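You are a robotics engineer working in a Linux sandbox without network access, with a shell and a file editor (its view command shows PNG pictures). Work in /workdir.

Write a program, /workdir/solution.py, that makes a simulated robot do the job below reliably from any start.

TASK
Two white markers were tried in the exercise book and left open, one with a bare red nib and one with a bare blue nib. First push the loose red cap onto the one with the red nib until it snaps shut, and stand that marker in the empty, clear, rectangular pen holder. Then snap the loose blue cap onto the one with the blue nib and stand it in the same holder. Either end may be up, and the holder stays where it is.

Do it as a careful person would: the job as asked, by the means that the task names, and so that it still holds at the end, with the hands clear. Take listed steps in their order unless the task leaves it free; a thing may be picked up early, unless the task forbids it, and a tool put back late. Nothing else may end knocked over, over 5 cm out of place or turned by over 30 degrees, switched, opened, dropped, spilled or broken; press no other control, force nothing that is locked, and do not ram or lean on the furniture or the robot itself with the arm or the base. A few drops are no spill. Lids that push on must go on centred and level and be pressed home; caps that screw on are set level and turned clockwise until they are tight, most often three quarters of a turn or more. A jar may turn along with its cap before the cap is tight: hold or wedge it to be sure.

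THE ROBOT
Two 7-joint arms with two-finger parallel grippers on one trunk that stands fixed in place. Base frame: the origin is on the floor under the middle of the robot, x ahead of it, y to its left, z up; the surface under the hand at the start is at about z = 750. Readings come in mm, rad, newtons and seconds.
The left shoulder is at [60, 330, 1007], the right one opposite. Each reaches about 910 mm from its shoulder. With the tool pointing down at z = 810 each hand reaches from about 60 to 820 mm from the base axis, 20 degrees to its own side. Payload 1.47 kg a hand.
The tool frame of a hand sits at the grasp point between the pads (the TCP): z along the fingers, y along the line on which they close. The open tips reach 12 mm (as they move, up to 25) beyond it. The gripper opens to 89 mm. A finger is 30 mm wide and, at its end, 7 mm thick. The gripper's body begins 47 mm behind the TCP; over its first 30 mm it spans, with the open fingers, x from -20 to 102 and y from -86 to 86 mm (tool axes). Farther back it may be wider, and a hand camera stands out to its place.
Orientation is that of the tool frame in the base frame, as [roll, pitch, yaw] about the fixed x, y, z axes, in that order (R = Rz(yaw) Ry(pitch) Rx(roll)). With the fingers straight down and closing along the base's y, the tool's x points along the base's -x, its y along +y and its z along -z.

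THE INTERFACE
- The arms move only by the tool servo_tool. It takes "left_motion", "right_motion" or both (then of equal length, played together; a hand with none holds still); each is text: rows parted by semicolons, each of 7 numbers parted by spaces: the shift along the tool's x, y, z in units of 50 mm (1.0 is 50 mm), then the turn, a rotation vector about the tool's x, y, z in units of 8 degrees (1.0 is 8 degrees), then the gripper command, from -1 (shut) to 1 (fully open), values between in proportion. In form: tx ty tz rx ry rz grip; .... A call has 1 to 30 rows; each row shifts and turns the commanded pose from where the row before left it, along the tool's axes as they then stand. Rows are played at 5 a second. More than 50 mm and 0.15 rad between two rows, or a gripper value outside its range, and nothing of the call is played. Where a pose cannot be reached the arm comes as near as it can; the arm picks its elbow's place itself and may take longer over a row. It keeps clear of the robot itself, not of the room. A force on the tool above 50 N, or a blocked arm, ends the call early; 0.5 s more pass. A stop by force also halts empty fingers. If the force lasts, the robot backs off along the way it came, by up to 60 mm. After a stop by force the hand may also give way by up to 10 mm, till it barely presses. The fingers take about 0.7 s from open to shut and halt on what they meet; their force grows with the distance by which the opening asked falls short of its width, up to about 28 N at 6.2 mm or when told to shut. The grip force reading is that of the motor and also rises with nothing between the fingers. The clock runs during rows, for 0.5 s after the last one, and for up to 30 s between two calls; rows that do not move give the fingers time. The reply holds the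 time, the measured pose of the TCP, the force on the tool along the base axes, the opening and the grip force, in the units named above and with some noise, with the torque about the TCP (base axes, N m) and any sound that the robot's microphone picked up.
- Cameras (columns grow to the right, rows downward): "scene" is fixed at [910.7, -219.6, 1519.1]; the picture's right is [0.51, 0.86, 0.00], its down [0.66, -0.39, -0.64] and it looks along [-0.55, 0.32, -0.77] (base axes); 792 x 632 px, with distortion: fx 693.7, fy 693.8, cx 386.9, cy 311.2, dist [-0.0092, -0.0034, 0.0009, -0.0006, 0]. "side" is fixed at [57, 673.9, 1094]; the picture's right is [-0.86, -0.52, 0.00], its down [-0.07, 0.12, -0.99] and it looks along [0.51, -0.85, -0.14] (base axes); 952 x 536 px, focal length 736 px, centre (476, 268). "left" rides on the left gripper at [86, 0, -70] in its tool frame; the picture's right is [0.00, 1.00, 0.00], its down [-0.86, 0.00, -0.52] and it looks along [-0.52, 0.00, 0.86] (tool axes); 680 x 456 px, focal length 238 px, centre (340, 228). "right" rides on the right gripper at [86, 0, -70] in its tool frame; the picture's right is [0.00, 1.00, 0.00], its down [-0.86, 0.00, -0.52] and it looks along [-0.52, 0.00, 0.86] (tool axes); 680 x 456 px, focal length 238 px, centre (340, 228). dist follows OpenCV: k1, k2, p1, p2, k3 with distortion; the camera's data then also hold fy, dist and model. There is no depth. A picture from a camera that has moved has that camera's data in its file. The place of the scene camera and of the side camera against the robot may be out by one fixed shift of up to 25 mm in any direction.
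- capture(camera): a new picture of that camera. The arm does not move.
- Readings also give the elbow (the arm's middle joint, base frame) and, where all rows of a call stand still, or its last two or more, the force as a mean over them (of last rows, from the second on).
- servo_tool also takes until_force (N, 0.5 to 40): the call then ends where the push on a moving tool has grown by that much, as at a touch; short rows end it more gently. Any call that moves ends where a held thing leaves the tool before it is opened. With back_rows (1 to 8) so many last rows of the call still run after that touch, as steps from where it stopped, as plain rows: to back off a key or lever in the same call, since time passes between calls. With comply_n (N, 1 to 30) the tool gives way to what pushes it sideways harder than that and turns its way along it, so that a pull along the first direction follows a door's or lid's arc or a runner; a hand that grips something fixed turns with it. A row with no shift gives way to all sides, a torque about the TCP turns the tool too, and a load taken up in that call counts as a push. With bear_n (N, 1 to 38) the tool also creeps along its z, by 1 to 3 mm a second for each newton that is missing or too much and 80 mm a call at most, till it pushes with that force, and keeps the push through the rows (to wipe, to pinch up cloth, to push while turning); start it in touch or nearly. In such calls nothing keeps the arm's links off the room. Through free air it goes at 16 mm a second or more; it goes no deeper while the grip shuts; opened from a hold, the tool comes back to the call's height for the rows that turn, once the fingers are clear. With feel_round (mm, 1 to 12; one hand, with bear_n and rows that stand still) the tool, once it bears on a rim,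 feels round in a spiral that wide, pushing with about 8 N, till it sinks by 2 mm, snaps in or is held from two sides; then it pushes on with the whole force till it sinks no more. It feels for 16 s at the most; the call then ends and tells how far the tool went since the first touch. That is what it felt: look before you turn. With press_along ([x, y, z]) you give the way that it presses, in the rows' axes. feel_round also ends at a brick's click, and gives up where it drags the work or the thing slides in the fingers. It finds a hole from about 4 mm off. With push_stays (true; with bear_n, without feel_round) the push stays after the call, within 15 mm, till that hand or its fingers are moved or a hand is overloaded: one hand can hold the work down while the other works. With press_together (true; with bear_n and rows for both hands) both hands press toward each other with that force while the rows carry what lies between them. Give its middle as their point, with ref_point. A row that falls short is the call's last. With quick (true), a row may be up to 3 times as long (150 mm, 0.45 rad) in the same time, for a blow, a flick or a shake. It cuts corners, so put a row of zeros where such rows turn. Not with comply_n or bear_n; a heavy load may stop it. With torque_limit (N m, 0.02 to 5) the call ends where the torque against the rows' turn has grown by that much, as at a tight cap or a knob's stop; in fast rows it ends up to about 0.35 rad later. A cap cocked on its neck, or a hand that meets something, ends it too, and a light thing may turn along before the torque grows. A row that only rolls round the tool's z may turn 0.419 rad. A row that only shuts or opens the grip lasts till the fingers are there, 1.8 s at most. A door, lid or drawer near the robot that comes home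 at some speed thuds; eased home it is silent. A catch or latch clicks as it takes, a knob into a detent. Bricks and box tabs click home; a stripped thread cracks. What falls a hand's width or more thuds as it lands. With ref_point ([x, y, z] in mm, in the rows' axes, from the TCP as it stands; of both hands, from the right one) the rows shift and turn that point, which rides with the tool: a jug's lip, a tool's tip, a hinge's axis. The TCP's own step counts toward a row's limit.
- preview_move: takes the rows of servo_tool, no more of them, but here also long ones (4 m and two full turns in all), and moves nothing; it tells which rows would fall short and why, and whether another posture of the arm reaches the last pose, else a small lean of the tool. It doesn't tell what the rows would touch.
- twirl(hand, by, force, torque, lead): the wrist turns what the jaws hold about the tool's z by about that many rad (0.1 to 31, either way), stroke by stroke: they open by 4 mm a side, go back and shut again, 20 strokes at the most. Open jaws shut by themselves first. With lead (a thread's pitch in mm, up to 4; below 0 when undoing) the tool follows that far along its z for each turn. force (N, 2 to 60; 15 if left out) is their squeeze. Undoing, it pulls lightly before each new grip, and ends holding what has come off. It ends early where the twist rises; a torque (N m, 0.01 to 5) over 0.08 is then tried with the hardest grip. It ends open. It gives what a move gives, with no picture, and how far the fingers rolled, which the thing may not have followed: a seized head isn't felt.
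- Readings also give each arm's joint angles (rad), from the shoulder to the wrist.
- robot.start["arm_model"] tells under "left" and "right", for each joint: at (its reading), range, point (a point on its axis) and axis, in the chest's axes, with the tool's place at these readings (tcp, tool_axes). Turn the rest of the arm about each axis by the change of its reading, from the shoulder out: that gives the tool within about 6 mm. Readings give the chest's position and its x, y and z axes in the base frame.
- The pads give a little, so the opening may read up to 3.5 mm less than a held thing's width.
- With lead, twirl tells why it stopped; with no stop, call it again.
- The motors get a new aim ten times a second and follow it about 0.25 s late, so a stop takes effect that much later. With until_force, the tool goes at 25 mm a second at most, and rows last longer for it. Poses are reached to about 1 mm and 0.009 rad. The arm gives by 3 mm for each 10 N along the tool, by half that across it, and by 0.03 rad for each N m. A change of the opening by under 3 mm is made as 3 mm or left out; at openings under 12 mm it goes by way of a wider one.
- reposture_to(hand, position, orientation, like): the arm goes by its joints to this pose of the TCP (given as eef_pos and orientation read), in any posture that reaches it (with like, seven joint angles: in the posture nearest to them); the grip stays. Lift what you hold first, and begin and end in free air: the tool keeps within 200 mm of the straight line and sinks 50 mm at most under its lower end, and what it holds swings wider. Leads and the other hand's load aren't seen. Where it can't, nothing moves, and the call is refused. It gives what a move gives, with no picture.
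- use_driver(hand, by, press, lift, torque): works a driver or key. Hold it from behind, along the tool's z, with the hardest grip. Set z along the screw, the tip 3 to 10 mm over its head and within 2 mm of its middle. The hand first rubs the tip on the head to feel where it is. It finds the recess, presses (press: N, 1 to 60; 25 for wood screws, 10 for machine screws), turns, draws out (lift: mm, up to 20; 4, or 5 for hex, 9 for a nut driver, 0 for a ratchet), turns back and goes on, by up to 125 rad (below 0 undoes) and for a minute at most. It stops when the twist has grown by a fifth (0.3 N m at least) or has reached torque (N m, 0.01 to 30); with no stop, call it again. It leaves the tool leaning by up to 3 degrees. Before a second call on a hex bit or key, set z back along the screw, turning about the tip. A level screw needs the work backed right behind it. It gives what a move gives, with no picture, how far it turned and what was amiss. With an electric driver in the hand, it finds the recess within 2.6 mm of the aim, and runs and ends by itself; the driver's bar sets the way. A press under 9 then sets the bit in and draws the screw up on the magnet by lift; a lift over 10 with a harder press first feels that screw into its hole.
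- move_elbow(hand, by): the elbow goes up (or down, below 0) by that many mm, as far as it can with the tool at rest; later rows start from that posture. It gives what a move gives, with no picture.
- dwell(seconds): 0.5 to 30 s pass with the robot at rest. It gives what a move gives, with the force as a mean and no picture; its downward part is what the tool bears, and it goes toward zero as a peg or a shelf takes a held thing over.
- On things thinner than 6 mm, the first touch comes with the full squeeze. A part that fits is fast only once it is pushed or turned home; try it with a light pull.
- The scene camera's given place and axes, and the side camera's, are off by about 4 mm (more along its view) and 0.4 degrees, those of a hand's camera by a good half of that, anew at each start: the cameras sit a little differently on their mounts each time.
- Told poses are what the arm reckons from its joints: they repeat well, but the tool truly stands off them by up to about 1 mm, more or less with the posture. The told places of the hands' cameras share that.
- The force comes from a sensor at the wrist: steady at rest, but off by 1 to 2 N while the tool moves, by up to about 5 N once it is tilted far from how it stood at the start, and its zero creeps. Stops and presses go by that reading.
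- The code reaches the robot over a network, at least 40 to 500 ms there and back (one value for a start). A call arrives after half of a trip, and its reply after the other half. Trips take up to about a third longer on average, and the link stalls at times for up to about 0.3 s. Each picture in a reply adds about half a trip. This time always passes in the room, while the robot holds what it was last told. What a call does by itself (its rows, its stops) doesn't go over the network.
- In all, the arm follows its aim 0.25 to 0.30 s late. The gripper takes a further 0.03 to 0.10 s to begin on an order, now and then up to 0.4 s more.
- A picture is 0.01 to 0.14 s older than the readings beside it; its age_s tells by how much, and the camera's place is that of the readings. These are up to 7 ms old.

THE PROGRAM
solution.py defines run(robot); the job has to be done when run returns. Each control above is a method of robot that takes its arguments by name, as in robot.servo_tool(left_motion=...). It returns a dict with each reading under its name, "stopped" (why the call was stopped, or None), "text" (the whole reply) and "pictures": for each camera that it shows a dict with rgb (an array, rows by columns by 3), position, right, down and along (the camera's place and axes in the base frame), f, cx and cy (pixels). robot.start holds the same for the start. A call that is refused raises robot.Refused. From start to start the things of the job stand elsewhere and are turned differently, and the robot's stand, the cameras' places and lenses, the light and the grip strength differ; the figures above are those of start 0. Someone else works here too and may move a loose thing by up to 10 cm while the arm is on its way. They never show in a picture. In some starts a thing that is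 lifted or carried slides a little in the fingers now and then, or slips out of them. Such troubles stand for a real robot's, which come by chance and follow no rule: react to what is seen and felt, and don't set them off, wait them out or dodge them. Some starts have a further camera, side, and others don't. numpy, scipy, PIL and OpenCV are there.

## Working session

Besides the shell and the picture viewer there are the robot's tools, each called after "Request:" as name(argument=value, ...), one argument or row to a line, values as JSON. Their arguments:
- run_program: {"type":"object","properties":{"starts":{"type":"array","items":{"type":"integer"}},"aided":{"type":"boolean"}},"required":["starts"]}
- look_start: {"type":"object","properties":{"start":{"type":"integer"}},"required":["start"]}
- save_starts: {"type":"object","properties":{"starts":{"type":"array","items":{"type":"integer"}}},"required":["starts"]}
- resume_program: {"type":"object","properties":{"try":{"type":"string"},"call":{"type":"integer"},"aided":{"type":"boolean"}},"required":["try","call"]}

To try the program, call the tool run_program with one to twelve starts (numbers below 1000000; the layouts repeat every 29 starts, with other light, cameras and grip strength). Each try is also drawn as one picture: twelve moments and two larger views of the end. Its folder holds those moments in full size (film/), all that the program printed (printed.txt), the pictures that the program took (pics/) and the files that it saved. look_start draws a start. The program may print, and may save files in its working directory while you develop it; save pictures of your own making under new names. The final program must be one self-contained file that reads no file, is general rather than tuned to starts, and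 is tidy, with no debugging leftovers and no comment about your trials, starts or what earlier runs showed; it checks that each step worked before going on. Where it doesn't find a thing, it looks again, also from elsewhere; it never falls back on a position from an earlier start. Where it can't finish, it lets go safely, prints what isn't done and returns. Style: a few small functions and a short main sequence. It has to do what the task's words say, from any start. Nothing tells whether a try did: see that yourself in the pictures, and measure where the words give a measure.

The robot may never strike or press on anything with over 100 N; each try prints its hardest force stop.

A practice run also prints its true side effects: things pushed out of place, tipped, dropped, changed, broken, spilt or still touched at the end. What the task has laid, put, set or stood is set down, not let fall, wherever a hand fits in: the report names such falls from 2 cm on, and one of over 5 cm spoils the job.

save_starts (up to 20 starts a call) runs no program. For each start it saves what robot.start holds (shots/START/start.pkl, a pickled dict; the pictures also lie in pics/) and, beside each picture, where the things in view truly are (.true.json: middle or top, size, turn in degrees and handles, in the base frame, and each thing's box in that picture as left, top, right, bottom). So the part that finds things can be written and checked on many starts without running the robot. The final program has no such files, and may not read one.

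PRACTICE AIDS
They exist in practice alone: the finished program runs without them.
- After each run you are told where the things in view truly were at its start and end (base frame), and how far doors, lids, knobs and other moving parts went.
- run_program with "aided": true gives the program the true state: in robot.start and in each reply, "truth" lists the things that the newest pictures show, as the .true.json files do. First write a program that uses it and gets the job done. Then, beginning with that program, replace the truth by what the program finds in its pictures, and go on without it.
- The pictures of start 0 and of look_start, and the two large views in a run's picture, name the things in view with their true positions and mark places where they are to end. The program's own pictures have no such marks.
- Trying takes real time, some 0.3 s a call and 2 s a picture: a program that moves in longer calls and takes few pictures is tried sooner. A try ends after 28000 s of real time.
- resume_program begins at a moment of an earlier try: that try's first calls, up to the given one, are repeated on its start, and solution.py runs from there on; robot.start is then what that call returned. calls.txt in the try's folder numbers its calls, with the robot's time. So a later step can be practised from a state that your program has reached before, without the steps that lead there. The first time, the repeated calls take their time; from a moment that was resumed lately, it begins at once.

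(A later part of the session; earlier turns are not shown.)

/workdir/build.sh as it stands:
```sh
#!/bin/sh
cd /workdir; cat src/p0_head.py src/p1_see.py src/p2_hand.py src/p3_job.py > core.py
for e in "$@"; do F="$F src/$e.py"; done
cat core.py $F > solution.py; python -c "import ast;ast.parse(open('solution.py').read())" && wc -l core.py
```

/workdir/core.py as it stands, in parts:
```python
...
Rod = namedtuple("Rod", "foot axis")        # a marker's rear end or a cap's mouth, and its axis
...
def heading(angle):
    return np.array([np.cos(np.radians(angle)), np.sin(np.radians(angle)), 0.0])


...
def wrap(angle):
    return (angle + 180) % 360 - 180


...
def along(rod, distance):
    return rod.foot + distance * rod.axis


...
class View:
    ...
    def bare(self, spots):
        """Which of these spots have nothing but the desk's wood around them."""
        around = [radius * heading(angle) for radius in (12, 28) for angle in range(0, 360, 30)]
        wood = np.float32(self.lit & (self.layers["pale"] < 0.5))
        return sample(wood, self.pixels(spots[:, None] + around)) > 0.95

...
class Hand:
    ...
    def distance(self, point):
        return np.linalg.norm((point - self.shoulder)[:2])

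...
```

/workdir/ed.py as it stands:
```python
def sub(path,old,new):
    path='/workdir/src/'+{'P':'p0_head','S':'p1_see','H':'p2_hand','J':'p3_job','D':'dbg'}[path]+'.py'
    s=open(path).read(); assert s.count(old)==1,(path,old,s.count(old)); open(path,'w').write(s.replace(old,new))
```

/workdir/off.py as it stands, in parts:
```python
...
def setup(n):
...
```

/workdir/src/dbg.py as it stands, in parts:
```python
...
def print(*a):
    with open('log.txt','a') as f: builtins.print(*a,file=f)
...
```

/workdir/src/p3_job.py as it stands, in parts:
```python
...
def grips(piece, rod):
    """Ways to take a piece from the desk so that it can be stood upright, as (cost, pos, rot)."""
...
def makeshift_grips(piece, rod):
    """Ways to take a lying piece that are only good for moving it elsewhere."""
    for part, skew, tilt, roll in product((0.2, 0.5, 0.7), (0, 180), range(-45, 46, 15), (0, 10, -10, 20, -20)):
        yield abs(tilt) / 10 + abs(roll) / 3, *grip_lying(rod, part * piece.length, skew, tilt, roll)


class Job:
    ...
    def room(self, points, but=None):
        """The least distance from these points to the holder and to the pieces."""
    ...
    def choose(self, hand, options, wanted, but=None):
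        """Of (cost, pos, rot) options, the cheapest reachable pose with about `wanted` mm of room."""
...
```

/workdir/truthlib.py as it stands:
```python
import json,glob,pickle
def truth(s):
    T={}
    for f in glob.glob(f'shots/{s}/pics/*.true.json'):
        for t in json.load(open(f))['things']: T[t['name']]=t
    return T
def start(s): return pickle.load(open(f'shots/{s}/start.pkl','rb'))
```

```bash
cd /workdir && cut -c1-170 runs/024_start6/log.txt | grep -v '^      v' | head -62; grep -E "grab left red cap|left the tool" runs/024_start2/log.txt; ls runs/024_start6 | tr '\n' ' '
```

```text
  found pen holder [525.6 -69.6 750. ] err [0.6 0.4] 0
  found red marker [ 590.1 -199.5  758. ] err [0.2 0.7 0. ] tilt 90/90 yaw 172/117.0
  chose right [ 497.6 -189.5  779.1] [ -7.5   7.  180. ] room 13
  grab right red marker 16.0 err [-1.6  0.2  0. ] tilt 90/90 yaw 172/82.0 t 63.4 call 35
  found red cap [550.5 149.7 750. ] err [ 0.5 -0.3  0. ] tilt 0/0 yaw 0/-90.0
  chose left [550.5 149.7 789. ] [-180.    0.  180.] room 95
  grab left red cap 14.8 err [ 1.6 -0.   0. ] tilt 0/0 yaw 0/-90.0 t 92.6 call 52
  chose right [ 385.7 -140.9  844.3] [-74.7   0.  -90. ] room 38
  feel right True left [-0.  -0.2 17.5] foot [ 380.  -120.1  751.5] F [-0.3  0.5  0.8] el 1181 J7 -2.64
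    ! 116.7 thud stopped in row 10 (left hand): the held thing left the tool; the commanded pose is now the measured one
the red cap slipped out of the left hand
  found red cap [392.    1.6 758. ] err [-0.5 -0.8  1. ] tilt 90/94 yaw -105/-4.0
  chose left [384.3 -28.4 780.7] [ 75.5   0.  150. ] room 20
  grab left red cap 14.0 err [-1. -2.  1.] tilt 90/94 yaw -105/-4.0 t 159.0 call 83
  chose left [545.   61.6 782.8] [  76.9    0.  -120. ] room 46
    ! 171.9 thud, thud stopped in row 12 (left hand): the held thing left the tool; the commanded pose is now the measured one
the red cap slipped out of the left hand
  found red cap [473.5 130.6 758. ] err [ 0.5 -0.4  1. ] tilt 90/94 yaw -56/42.0
  chose left [490.7 104.8 780.7] [123.7   0.  150. ] room 17
  grab left red cap 13.6 err [ 0.8 -0.9  1. ] tilt 90/93 yaw -56/41.0 t 204.7 call 110
  chose left [560.   63.2 782. ] [  89.9    0.  -120.1] room 51
  feel left True left [-0.   0.1 18. ] foot [560.   40.1 752. ] F [ 0.3 -0.1  1.2] el 1210 J7 -2.50
  found red cap [559.4  40.4 750. ] err [ 0.4 -0.6  0. ] tilt 0/0 yaw 0/-61.0
  chose left [559.4  40.4 789. ] [-150.    0.  180.] room 22
  grab left red cap 14.8 err [1.2 0.6 0. ] tilt 0/0 yaw 0/-61.0 t 253.6 call 134
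  chose right [607.1  59.5 844.3] [-70.8   0.  -90. ] room 30
  feel right True left [ 0.1  0.6 18.5] foot [600.1  80.6 752.5] F [-0.3  0.6  0.8] el 1036 J7 -2.17
    ! 281.6 thud stopped in row 8 (left hand): the held thing left the tool; the commanded pose is now the measured one
the red cap slipped out of the left hand
  found red cap [472.3 129.5 758. ] err [-0.2 -0.3  1. ] tilt 90/94 yaw 150/67.0
  chose left [476.5 133.2 786.8] [149.5  20.  150. ] room 2
the left hand did not get hold of the red cap
  found red cap [463.7 118.8 758. ] err [ 0.6 -0.1  1. ] tilt 90/94 yaw 142/-133.0
the left hand has no room
  found red cap [463.8 118.7 758. ] err [ 0.6 -0.2  1. ] tilt 90/94 yaw 142/-133.0
the left hand has no room
  found red cap [463.6 118.6 758. ] err [ 0.4 -0.3  1. ] tilt 90/94 yaw 142/-133.0
the left hand has no room
  found red cap [463.9 119.  758. ] err [0.8 0.  1. ] tilt 90/94 yaw 142/-133.0
the left hand has no room
  found red cap [463.9 118.7 758. ] err [ 0.8 -0.2  1. ] tilt 90/94 yaw 142/-133.0
the left hand has no room
  found red cap [463.4 118.9 758. ] err [ 0.2 -0.   1. ] tilt 90/94 yaw 142/-133.0
the left hand has no room
  found red cap [464.  118.5 758. ] err [ 0.9 -0.3  1. ] tilt 90/94 yaw 142/-133.0
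the left hand has no room
  found red cap [463.3 118.6 758. ] err [ 0.3 -0.2  1. ] tilt 90/94 yaw 141/-133.0
the left hand has no room
  found red cap [463.5 118.6 758. ] err [0.7 0.1 1. ] tilt 90/94 yaw 140/-133.0
the left hand has no room
  found red cap [463.3 118.6 758. ] err [ 0.2 -0.2  1. ] tilt 90/94 yaw 142/-133.0
the left hand has no room
  found red cap [463.8 118.4 758. ] err [ 0.7 -0.3  1. ] tilt 90/94 yaw 141/-133.0
the left hand has no room
  found red cap [463.5 118.4 758. ] err [ 0.3 -0.5  1. ] tilt 90/94 yaw 142/-133.0
the left hand has no room
Not done: the red marker is not capped and standing in the holder.
Not done: the blue marker is not capped and standing in the holder.
  feel right True left [0.6 2.6 1.2] foot [ 589.1 -197.6  758.2] F [0.5 0.3 0.9] el 1263 J7 -2.47
END t 458.9 calls 251
  grab left red cap 14.8 err [1.4 0.8 0. ] tilt 0/0 yaw 0/-90.0 t 91.4 call 53
    ! 96.4 thud, thud stopped in row 8 (left hand): the held thing left the tool; the commanded pose is now the measured one
  grab left red cap 14.0 err [0.4 0.2 1. ] tilt 90/94 yaw 36/-34.0 t 125.0 call 75
  grab left red cap 14.8 err [1.5 1.1 0. ] tilt 0/0 yaw 0/102.0 t 175.0 call 99
calls.txt film film.png log.txt pics printed.txt solution.py v01_r_survey.pkl v02_l_survey.pkl v03_r_look_at.pkl v04_r_look_at.pkl v05_r_take.pkl v06_l_look_at.pkl v07_l_take.pkl v08_l_look_at.pkl v09_l_look_at.pkl v10_l_take.pkl v11_l_look_at.pkl v12_l_look_at.pkl v13_l_take.pkl v14_l_look_at.pkl v15_l_take.pkl v16_l_look_at.pkl v17_l_look_at.pkl v18_l_take.pkl v19_l_look_at.pkl v20_l_look_at.pkl v21_l_look_at.pkl v22_l_look_at.pkl v23_l_look_at.pkl v24_l_look_at.pkl v25_l_look_at.pkl v26_l_look_at.pkl v27_l_look_at.pkl v28_l_look_at.pkl v29_l_look_at.pkl v30_l_look_at.pkl 
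```

```bash
cd /workdir && grep -B3 -E "found blue cap.*tilt 90" runs/*/log.txt | cut -c1-150 | head -20; cat > mc.py <<'E'
import sys,numpy as np
from multiprocessing import Pool
from off import *
def ok(j,hand,g,piece):
    j.chosen=[]
    try: j.choose(hand,g,14,piece); return True
    except Trouble: return False
def one(seed):
    r=np.random.default_rng(seed); j=setup(seed%29); pen=j.pens[0]; pen.marker.place=None; e=j.bare[:,0].min()-24
    while True:
        a=r.uniform(-180,180); c=np.array([r.uniform(e+15,e+280),r.uniform(-150,220),758])
        rod=Rod(c-18*heading(a),heading(a)); pen.cap.place=rod
        if j.room([along(rod,s) for s in (3,18,33)],pen.cap)>8: break
    if ok(j,j.capper,grips(pen.cap,rod),pen.cap): return 'regular',0
    if ok(j,j.capper,makeshift_grips(pen.cap,rod),pen.cap): return 'makeshift',0
    d=j.room([c],pen.cap); j.pens[1].cap.place=j.pens[1].marker.place=None
    if ok(j,j.capper,makeshift_grips(pen.cap,rod),pen.cap): return 'neighbour',0
    return 'none',(round(j.room([c],pen.cap)),round(wrap(2*(a-j.holder.place.yaw))/2),round(j.capper.distance(c)))
if __name__=='__main__':
    R=Pool(2).map(one,range(400)); from collections import Counter
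    print(Counter(r[0] for r in R)); print(sorted(r[1] for r in R if r[0]=='none'))
E
python - <<'E'
from ed import sub
sub('J','(0, 10, -10, 20, -20)','(0, 12, -12)')
E
./build.sh dbg; time python mc.py
```

```text
runs/013_start17/log.txt-  found pen holder [353.8  -3.1 750. ] err [ 1.8 -0.1] 1
runs/013_start17/log.txt-      v21 0.89 0.88 0.85
runs/013_start17/log.txt-      v22 0.92 0.91 0.79
runs/013_start17/log.txt:  found blue cap [408.3 416.8 759.2] err [ 1.2  1.1 -0.8] tilt 90/90 yaw 141/-130.0
--
runs/016_start24/log.txt-  found pen holder [640.6  -0.4 750. ] err [ 1.6 -0.4] 0
runs/016_start24/log.txt-      v28 0.92 0.92 0.73
runs/016_start24/log.txt-      v29 0.93 0.92 0.61
runs/016_start24/log.txt:  found blue cap [ 491.  -105.5  759.2] err [ 0.4 -2.3  0.2] tilt 90/91 yaw 101/8.0
881 core.py
Counter({'regular': 248, 'makeshift': 121, 'none': 20, 'neighbour': 11})
[(14, 38, 621), (17, 20, 564), (17, 25, 593), (18, -87, 484), (21, 38, 604), (21, 77, 627), (21, 86, 547), (22, 51, 683), (25, 78, 497), (26, -77, 702), (26, 24, 431), (26, 74, 611), (29, -87, 699), (37, -82, 728), (37, 23, 715), (42, -12, 715), (46, 7, 701), (54, -1, 522), (136, -41, 790), (306, -28, 790)]
real	0m10.236s
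user	0m16.832s
sys	0m0.955s
```

```bash
cd /workdir && ls && wc -l src/*.py && cat build.sh && cat src/p0_head.py src/p1_see.py
```

```text
aided.py
aidlib.py
bs.py
build.sh
cal.py
core.py
ed.py
ev.py
exp.py
explib.py
grid.py
k2.py
k3.py
kin.py
lay.py
lg.sh
loghdr.py
m1.py
mc.py
mont.py
off.py
pics
prof.py
rf.py
rf2.py
rf3.py
rf4.py
runs
shots
solution.py
src
src_v2
src_v3
start0
t1.py
t2.py
t3.py
truthlib.py
v
   75 src/dbg.py
   57 src/old_p0.py
  170 src/old_p1.py
  102 src/p0_head.py
  183 src/p1_see.py
  229 src/p2_hand.py
  367 src/p3_job.py
   26 src/x_elbow.py
   17 src/x_reach.py
 1226 total
#!/bin/sh
cd /workdir; cat src/p0_head.py src/p1_see.py src/p2_hand.py src/p3_job.py > core.py
for e in "$@"; do F="$F src/$e.py"; done
cat core.py $F > solution.py; python -c "import ast;ast.parse(open('solution.py').read())" && wc -l core.py
"""Snap the loose caps onto two markers and stand the markers in the pen holder.

One hand stands a marker nib up on the desk.  The other sets the cap on it,
presses it home and carries the marker by its cap into the holder.
Lengths are in mm, angles in degrees and places in the robot's base frame.
"""
from collections import namedtuple
from contextlib import contextmanager, suppress
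from itertools import product

import cv2
import numpy as np
from scipy.spatial.transform import Rotation

UP = np.array([0.0, 0.0, 1.0])
DESK = 750.0
SAFE = DESK + 165               # hands and their loads travel above this height
GAP = 32.0                      # opening of the jaws around a marker or cap
HOLDER_HALF = np.array([42.0, 27.5])
HOLDER_RIM = DESK + 102

# Outlines as (distance from the marker's rear end or the cap's mouth, radius), and where to grip the barrel.
MARKERS = {
    "red": dict(barrel=((0, 6), (7, 8), (117, 8)), nose=((119, 5.5), (122, 5.5), (134, 2.3)),
                nib=((134, 2), (138, 2), (141, 1)), cap=((0, 8), (12, 8), (14, 5.8), (36, 5.6)),
                grips=(87, 81, 93)),
    "blue": dict(barrel=((0, 7), (5, 9), (94, 9)), nose=((96, 6.2), (100, 6.2), (113, 2.5)),
                 nib=((113, 2.2), (117, 2), (120, 1)), cap=((0, 9.2), (37, 8.6), (39, 7)),
                 grips=(70, 66, 74)),
}

Rod = namedtuple("Rod", "foot axis")        # a marker's rear end or a cap's mouth, and its axis
Box = namedtuple("Box", "foot yaw")         # the middle of the holder's bottom, and its long side


class Trouble(Exception):
    """A step did not work out."""


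class NoRoom(Trouble):
    """No pose both fits between the things on the desk and is within reach."""


class PoorGrip(Trouble):
    """The marker has to be gripped afresh."""


@contextmanager
def reported():
    """Print a trouble and carry on."""
    try:
        yield
    except Trouble as trouble:
        print(trouble)


# ---------------------------------------------------------------- geometry

def unit(vector):
    return vector / np.linalg.norm(vector)


def heading(angle):
    return np.array([np.cos(np.radians(angle)), np.sin(np.radians(angle)), 0.0])


def azimuth(vector):
    return np.degrees(np.arctan2(vector[1], vector[0]))


def wrap(angle):
    return (angle + 180) % 360 - 180


def at_height(point, z):
    return np.array([point[0], point[1], z], float)


def along(rod, distance):
    return rod.foot + distance * rod.axis


def posture(yaw, tilt=0, roll=0, up=UP):
    """Fingers pointing against `up` with the camera toward yaw, then tipped forward and sideways."""
    lean = Rotation.align_vectors([up], [UP])[0]
    return (lean * Rotation.from_euler("ZXY", [yaw, 180 + roll, tilt], degrees=True)).as_matrix()


def hand_shape():
    """Points that fill a hand with its jaws at GAP: fingers, links, body, wrist and camera."""
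    w = GAP / 2
    boxes = [(-15, 15, w, w + 7, 15, 25), (-15, 15, w, w + 14, -15, 15), (-15, 15, w, w + 32, -32, -15),
             (-12, 12, w, w + 53, -62, -34), (-22, 22, 0, 52, -70, -47), (-38, 38, 0, 52, -160, -70),
             (-50, 50, 0, 50, -290, -160), (-58, -35, 0, 21, -124, -84), (68, 104, 0, 15, -98, -65)]
    half = [point for box in boxes for point in product(
        *(np.linspace(low, high, int((high - low) / 14) + 2) for low, high in zip(box[::2], box[1::2])))]
    return np.vstack([half, np.multiply(half, (1, -1, 1))])


HAND = hand_shape()


# ---------------------------------------------------------------- seeing

def ramp(values, low, high):
    return np.clip((values - low) / (high - low), 0, 1)


def sample(image, pixels):
    """The image's mean over each row of pixels."""
    return cv2.remap(image, pixels.astype("float32"), None, cv2.INTER_LINEAR).mean(1)


def climb(score, start, steps):
    """Hill-climb with ever finer steps; gives the best score and its parameters."""
    place = np.array(start, float)
    best = score(place)
    for scale in (1, 0.5, 0.25, 0.125):
        for _ in range(15):
            trials = [place + sign * scale * step for step in np.diag(steps) for sign in (1, -1)]
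            scores = [score(trial) for trial in trials]
            if max(scores) <= best:
                break
            best, place = max(scores), trials[np.argmax(scores)]
    return best, place


def best_of(guesses):
    return max(guesses, key=lambda guess: guess[0], default=(0.0, None))


class View:
    """A picture split into layers: red, blue, pale (not wood) and thin pale lines."""

    def __init__(self, picture, eye, axes):
        self.eye, self.axes = eye, axes
        self.f, self.centre = picture["f"], np.array([picture["cx"], picture["cy"]])
        r, g, b = cv2.GaussianBlur(picture["rgb"].astype("float32"), (0, 0), 0.6).transpose(2, 0, 1)
        red = ramp((r - np.maximum(g, b)) / (r + 25), 0.22, 0.52)
        blue = ramp((b - np.maximum(r, g)) / (b + 25), 0.2, 0.5)
        lines = cv2.morphologyEx(ramp((b + 5) / (r + 5), 0.4, 1.2), cv2.MORPH_TOPHAT, np.ones((9, 9)))
        self.layers = {"red": red, "blue": blue, "pale": ramp((b + 5) / (g + 5), 0.6, 1.0),
                       "lines": ramp(lines, 0.03, 0.3)}
        self.lit = (np.maximum(r, b) > 70) | (red + blue > 0.2)
        self.shown = np.ones(r.shape, "uint8")

    def pixels(self, points):
        seen = (points - self.eye) @ self.axes.T
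        return self.centre + self.f * seen[..., :2] / np.maximum(seen[..., 2:], 1)

    def hide(self, corners):
        """Disregard what lies behind a convex body."""
        cv2.fillConvexPoly(self.shown, cv2.convexHull(self.pixels(corners).astype("int32")), 0)

    def bare(self, spots):
        """Which of these spots have nothing but the desk's wood around them."""
        around = [radius * heading(angle) for radius in (12, 28) for angle in range(0, 360, 30)]
        wood = np.float32(self.lit & (self.layers["pale"] < 0.5))
        return sample(wood, self.pixels(spots[:, None] + around)) > 0.95

    def patches(self, colour, z, area):
        """Where patches of a colour and of roughly this area lie within reach, if at height z."""
        _, _, stats, middles = cv2.connectedComponentsWithStats((self.layers[colour] > 0.3).astype("uint8"))
        for pixel, count in zip(middles[1:], stats[1:, cv2.CC_STAT_AREA]):
            ray = np.append((pixel - self.centre) / self.f, 1) @ self.axes
            depth = (z - self.eye[2]) / min(ray[2], -1e-3)
            point, size = self.eye + depth * ray, count * (depth / self.f) ** 2 / np.linalg.norm(ray)
            if 250 < point[0] < 800 and abs(point[1]) < 550 and 0.12 < size / area < 3.5:
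                yield point

    def contrast(self, layer, outline, rod):
        """How much more of a layer lies inside a round thing's outline than just around it."""
        across = unit(np.cross(rod.axis, [0.6, 0.4, 1.0]))
        turns = np.linspace(0, 2 * np.pi, 16, endpoint=False)[:, None]
        circle = np.cos(turns) * across + np.sin(turns) * np.cross(rod.axis, across)
        rings = self.pixels(np.array([along(rod, s) + radius * circle for s, radius in outline]))
        low = np.maximum(rings.min((0, 1)).astype(int) - 4, 0)
        high = np.minimum(rings.max((0, 1)).astype(int) + 6, self.lit.shape[::-1])
        if min(high - low) < 9 or np.abs(rings).max() > 3000:
            return 0.0
        fine = np.zeros((high - low)[::-1] * 3, "uint8")
        corners = np.round((rings - low) * 3 + 1).astype("int32")
        for pair in zip(corners, corners[1:]):
            cv2.fillConvexPoly(fine, cv2.convexHull(np.vstack(pair)), 255)
        inside = cv2.resize(fine, high - low, interpolation=cv2.INTER_AREA) / np.float32(255)
        around = cv2.dilate(inside, np.ones((7, 7))) - inside
        window = np.s_[low[1]:high[1], low[0]:high[0]]
        values, shown = self.layers[layer][window], self.shown[window]
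        lit = self.lit[window] * shown
        within = (values * lit * inside).sum() / max((lit * inside).sum(), 0.4 * (shown * inside).sum(), 1)
        without = (values * lit * around).sum() / max((lit * around).sum(), 1)
        return (within - without) / (1 - 0.6 * without)


def camera_place(pictures, told, axes):
    """Where a hand's camera really sits (tool frame), going by the tips of its wide open fingers."""
    edges = [((x, 44.4, 12), (0, -0.6, 0)) for x in range(-12, 13, 4)]
    edges += [((15, y, 12), (0.4, 0, 0.4)) for y in range(46, 51)]
    points, outward = np.vstack([edges, np.multiply(edges, (1, -1, 1))]).transpose(1, 0, 2)
    bright = sum(np.log(picture["rgb"][..., 0].astype("float32") + 20) for picture in pictures)
    shifts = np.mgrid[-7:7:0.5, -7:7:0.5, -11:11:0.6].reshape(3, -1).T @ axes
    view = View(pictures[0], told, axes)
    step = (sample(bright, view.pixels(points + outward - shifts[:, None]))
            - sample(bright, view.pixels(points - outward - shifts[:, None])))
    return told + shifts[step > step.max() - 0.02 * np.ptp(step)].mean(0)


class Piece:
    """A marker or cap.  Its parts are (weight, layer, outline), the coloured one last."""

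    def __init__(self, name, parts, sure, grips):
        self.name, self.parts, self.sure, self.grips = name, parts, sure, grips
        _, self.colour, outline = parts[-1]
        self.radius = max(radius for _, radius in parts[0][2])
        self.length = outline[-1][0]
        self.mark = (outline[0][0] + self.length) / 2
        self.area = (self.length - outline[0][0]) * 2 * outline[0][1]
        self.is_cap = len(parts) == 1
        self.place = None

    def match(self, view, rod):
        """How well all the parts show at this place, from 0 to 1."""
        return np.prod([max(view.contrast(layer, outline, rod), 0.01) ** weight
                        for weight, layer, outline in self.parts])

    def fit(self, view, rod_at, starts, steps):
        def score(numbers):
            return self.match(view, rod_at(numbers))
        best, numbers = climb(score, max(starts, key=score), steps)
        return best, rod_at(numbers)

    def guesses(self, view):
        """Scored places where the piece may be lying on the desk or, if a cap, standing."""
        def lying(p):
            return Rod(at_height(p, DESK + self.radius) - self.mark * heading(p[2]), heading(p[2]))

        for x, y, _ in view.patches(self.colour, DESK + self.radius, self.area):
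            for half in (0, 180):
                yield self.fit(view, lying, [(x, y, half + a) for a in range(0, 180, 6)], (2, 2, 2))
        if self.is_cap:
            for x, y, _ in view.patches(self.colour, DESK + self.mark, self.area):
                yield self.fit(view, lambda p: Rod(at_height(p, DESK), UP), [(x, y)], (2, 2))


class Pen:
    """The marker and the cap of one colour, apart and together."""

    def __init__(self, colour, barrel, nose, nib, cap, grips):
        self.seat = barrel[-1][0]
        body = (0.5, "pale", barrel)
        self.marker = Piece(f"{colour} marker", (body, (0.3, "pale", nose), (0.2, colour, nib)), 0.33, grips)
        self.cap = Piece(f"{colour} cap", ((1, colour, cap),), 0.6, [22])
        seated = [(self.seat + s, radius) for s, radius in cap]
        self.whole = Piece(f"capped {colour} marker", (body, (0.5, colour, seated)), 0.5, grips)
        self.snapped = False


class Holder:
    """The clear pen holder, which shows only by its edges."""

    name, sure, place = "pen holder", 0.5, None

    @staticmethod
    def match(view, lines, feet, yaw):
        corners = [heading(yaw) * a * (HOLDER_HALF[0] - 1.5) + heading(yaw + 90) * b * (HOLDER_HALF[1] - 1.5)
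                   for a, b in ((1, 1), (1, -1), (-1, -1), (-1, 1))]
        low, high = 2 * UP, (HOLDER_RIM - DESK - 1) * UP
        edges = [(a + z, b + z) for a, b in zip(corners, np.roll(corners, 1, 0)) for z in (low, high, high)]
        edges += [(a + low, a + high) for a in corners]
        points = np.vstack([np.linspace(a, b, 7)[1:-1] for a, b in edges])
        return sample(lines, view.pixels(feet[:, None] + points))

    def guesses(self, view):
        """Scored places where the holder may be standing."""
        lines = view.layers["lines"]
        soft = cv2.GaussianBlur(lines, (0, 0), 2) - cv2.GaussianBlur(lines, (0, 0), 8)
        sharp = soft + lines
        grid = np.mgrid[250:800:5, -400:500:5, DESK:DESK + 1].reshape(3, -1).T
        for yaw in range(0, 180, 10):
            x, y, _ = grid[self.match(view, soft, grid, yaw).argmax()]
            best, p = climb(lambda p: self.match(view, sharp, at_height(p, DESK)[None], p[2])[0],
                            (x, y, yaw), (3, 3, 4))
            yield best, Box(at_height(p, DESK), p[2])
```

```bash
cd /workdir && cat src/p2_hand.py
```

```text
# ---------------------------------------------------------------- moving

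class Hand:
    """One arm with its gripper, its camera and the piece that it holds."""

    def __init__(self, robot, readings, side):
        self.robot, self.readings, self.side = robot, readings, side
        self.sign = 1 if side == "left" else -1
        self.shoulder = np.add(readings["arm_model"][side]["point"][0], readings["chest position"])
        picture = readings["pictures"][side]
        self.eye = (picture["position"] - self.pos) @ self.rot
        self.eye_axes = np.array([picture[key] for key in ("right", "down", "along")]) @ self.rot
        self.grip, self.heard, self.park_x = 1.0, "", 520
        self.piece = self.load = self.taken_at = None

    def read(self, name):
        return np.array(self.readings[f"{self.side}_{name}"], float)

    @property
    def pos(self):
        return self.read("eef_pos")

    @property
    def rot(self):
        return Rotation.from_euler("xyz", self.read("orientation")).as_matrix()

    @property
    def yaw(self):
        return azimuth(self.rot[:, 1]) + 90

    @property
    def carried(self):
        return Rod(self.pos + self.rot @ self.load.foot, self.rot @ self.load.axis)

    def bearing(self, point):
        return azimuth(point - self.shoulder)

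    def distance(self, point):
        return np.linalg.norm((point - self.shoulder)[:2])

    @staticmethod
    def wrist(pos, rot):
        return pos - 247 * rot[:, 2]

    def points(self, pos, rot):
        """Points that fill the hand, its load and the underside of the forearm at a pose."""
        load = [along(self.load, s) for s in np.linspace(0, self.piece.length, 12)] if self.piece else []
        wrist = self.wrist(pos, rot)
        arm, across = Rod(wrist, unit(self.shoulder - wrist)), heading(self.bearing(wrist) + 90)
        forearm = [along(arm, s) + side * across - 40 * UP for s in range(0, 200, 30) for side in (-50, 0, 50)]
        return np.vstack([pos + np.vstack([HAND, *load]) @ rot.T, forearm])

    def raised(self, pos, *rots):
        """The place at or above pos from which nothing hangs below the safe height."""
        return pos + UP * max(0, *(SAFE - self.points(pos, rot)[:, 2].min() for rot in rots))

    def pose_for(self, rod, yaw):
        """The pose that stands the load at rod; the fingers never point upward for it."""
        tilt = np.degrees(np.arctan2(self.load.axis[0], -self.load.axis[2]))
        rot = posture(yaw, min(tilt, 90), up=rod.axis)
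        return rod.foot - rot @ self.load.foot, rot

    def turns(self, pos, rot, count):
        """Orientations on the way to a pose, turning the way round that the wrist allows."""
        middle = self.bearing(self.pos) + self.sign * np.degrees(self.read("joint angles")[6]) / 2
        first = middle + wrap(self.yaw - middle)
        last = self.bearing(pos) + wrap(azimuth(rot[:, 1]) + 90 - self.bearing(pos))
        tipped = posture(first).T @ self.rot
        rest = Rotation.from_matrix(tipped.T @ posture(last).T @ rot).as_rotvec()
        count = max(count, int((np.radians(abs(last - first)) + np.linalg.norm(rest)) / 0.14) + 1)
        return [posture(first + (last - first) * t) @ tipped @ Rotation.from_rotvec(rest * t).as_matrix()
                for t in np.linspace(0, 1, count + 1)]

    def rows(self, pos, rot, step):
        if self.spare_reach(pos, rot) < 0:
            raise Trouble(f"the {self.side} hand does not reach that far")
        rots = self.turns(pos, rot, int(np.linalg.norm(pos - self.pos) / step) + 1)
        shift = (pos - self.pos) / (len(rots) - 1)
        return [[*(shift @ a / 50), *(Rotation.from_matrix(a.T @ b).as_rotvec(degrees=True) / 8)]
                for a, b in zip(rots, rots[1:])]

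    def motion(self, rows):
        return {f"{self.side}_motion": ";".join(" ".join(f"{v:.5f}" for v in (*row, self.grip)) for row in rows)}

    def spare_reach(self, pos, rot):
        """How much farther the arm could stretch at a pose."""
        wrist = self.wrist(pos, rot) - self.shoulder
        return 646 - np.linalg.norm(wrist - 76 * unit(wrist - (wrist @ rot[:, 2]) * rot[:, 2]))

    def gets_to(self, pos, rot):
        rows = self.rows(pos, rot, 100)
        rows = rows if len(rows) <= 30 else np.add(rows[:len(rows) // 2 * 2:2], rows[1::2])
        return f"{self.side} hand would fall short" not in self.call("preview_move", **self.motion(rows))

    def call(self, tool, **arguments):
        try:
            reply = getattr(self.robot, tool)(**arguments)
        except self.robot.Refused as refusal:
            raise Trouble(refusal) from refusal
        self.readings.update(reply)
        self.heard += str(reply.get("heard", ""))
        self.check_load()
        return reply

    def play(self, rows, **options):
        """Play rows; gives True if a touch that was asked for ended them."""
        for first in range(0, len(rows), 30):
            reply = self.call("servo_tool", **self.motion(rows[first:first + 30]), **options)
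            if reply["stopped"] and options and "as was asked" in reply["stopped"]:
                return True
            if reply["stopped"]:
                raise Trouble(reply["stopped"])
        return False

    def check_load(self):
        if self.piece and self.read("opening") < 8:
            piece, self.piece = self.piece, None
            piece.place = Rod(at_height(self.pos, DESK), UP)
            raise Trouble(f"the {piece.name} slipped out of the {self.side} hand")

    def shift(self, step):
        self.play([[*(step @ self.rot / 50), 0, 0, 0]])

    def move(self, pos, rot=None):
        self.play(self.rows(pos, self.rot if rot is None else rot, 40) + [[0] * 6])
        if np.linalg.norm(self.pos - pos) > 15:
            raise Trouble(f"the {self.side} hand fell short")

    def feel(self, pos, rot=None, step=5, force=6):
        """Move gently; gives True if something was touched on the way."""
        return self.play(self.rows(pos, self.rot if rot is None else rot, step), until_force=force)

    def approach(self, pos, rot=None):
        if self.feel(pos, rot) or np.linalg.norm(self.pos - pos) > 10:
            raise Trouble(f"the {self.side} hand met something on its way")

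    def travel(self, pos, rot):
        """Go up, across at the safe height and, with the elbow raised, gently down to a pose."""
        rots = self.turns(pos, rot, 4)
        start, above = self.raised(self.pos, *rots), self.raised(pos, rot)
        if start[2] > self.pos[2] + 2:
            self.move(start)
        self.move(self.raised(pos, *rots), rot)
        self.call("move_elbow", hand=self.side, by=400)
        if self.pos[2] > above[2] + 3:
            self.move(above, rot)
        if above[2] > pos[2]:
            sagging = self.read("elbow")[2] < self.shoulder[2] or self.read("joint angles")[5] < 0
            if sagging and self.wrist(pos, rot)[2] < DESK + 120:
                raise Trouble(f"the {self.side} arm hangs too low to go down to the desk")
            self.approach(pos, rot)

    def park(self):
        self.travel(np.array([self.park_x, self.sign * 330, SAFE + 45]), posture(-self.sign * 60))

    def jaws(self, opening):
        self.grip = opening / 44.5 - 1
        self.play([[0] * 6])

    def grab(self, piece, rod):
        """Shut the jaws on a piece, which they bring into their middle plane."""
        self.jaws(0)
        if not 10 < self.read("opening") < 22:
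            self.jaws(GAP)
            raise Trouble(f"the {self.side} hand did not get hold of the {piece.name}")
        self.load = Rod((rod.foot - self.pos) @ self.rot * (1, 0, 1), unit(rod.axis @ self.rot * (1, 0, 1)))
        self.piece, self.taken_at, piece.place = piece, (self.pos, self.rot), None

    def release(self):
        self.piece.place, self.piece = self.carried, None
        self.jaws(GAP)

    def seek(self, way):
        """Bear lightly on a rim and feel round for the way in."""
        with suppress(Trouble):     # the search always ends in a stop
            self.play([[0] * 6] * 2, bear_n=8, feel_round=5, press_along=(way @ self.rot).tolist())

    def press(self, way):
        """Push on in small steps, giving way sideways, until a snap is heard; then back off."""
        unloaded, gone = self.read("wrist_force"), 0
        with suppress(Trouble):     # the jolt of the snap may trip the force stop
            while "snap" not in self.heard and gone < 35:
                force = self.read("wrist_force") - unloaded
                if -force @ way > 44:
                    break
                gone += 0.9
                self.shift(0.9 * way + 0.12 * (force - (force @ way) * way))
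        self.shift(-(gone + 15) * way)

    def picture(self):
        return self.call("capture", camera=self.side)["pictures"][self.side]

    def look(self):
        return View(self.picture(), self.pos + self.rot @ self.eye, self.eye_axes @ self.rot.T)

    def hover(self, point):
        """Bring the camera straight over a point, or as near as the arm reaches."""
        yaw = self.bearing(point)
        reach = np.clip(self.distance(point) - 57, 280, 690)
        if not self.piece:
            self.jaws(89)
        self.travel(at_height(self.shoulder + reach * heading(yaw), SAFE + 45), posture(yaw, 20))

    def refit(self, views):
        """Correct how the load sits in the jaws from both cameras' views; gives the change."""
        before, pos, rot, piece = self.carried, self.pos, self.rot, self.piece
        for view in views:
            near = np.copysign([piece.radius - 1, piece.radius + 8], (view.eye - pos) @ rot[:, 1])
            view.hide(pos + np.array(list(product((-16, 16), near, (-40, 25)))) @ rot.T)

        def slid(p):
            axis = Rotation.from_rotvec(2 * p[2] * rot[:, 1], degrees=True).apply(before.axis)
            return Rod(along(before, piece.mark) + rot @ (p[0], 0, p[1]) - piece.mark * axis, axis)

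        def score(p):
            rod = slid(p)
            seen = sum(weight * view.contrast(layer, outline, rod)
                       for view in views for weight, layer, outline in piece.parts)
            return seen / len(views) - 0.002 * np.linalg.norm(p)

        shifts = range(-15, 16, 3)
        best, slide = climb(score, max(product(shifts, shifts, range(-15, 16, 5)), key=score), (1.5, 1.5, 1.5))
        if best < 0.35:
            raise Trouble(f"the {piece.name} is not seen in the {self.side} hand")
        rod = slid(slide)
        self.load = Rod((rod.foot - pos) @ rot, rod.axis @ rot)
        return np.linalg.norm(slide)
```

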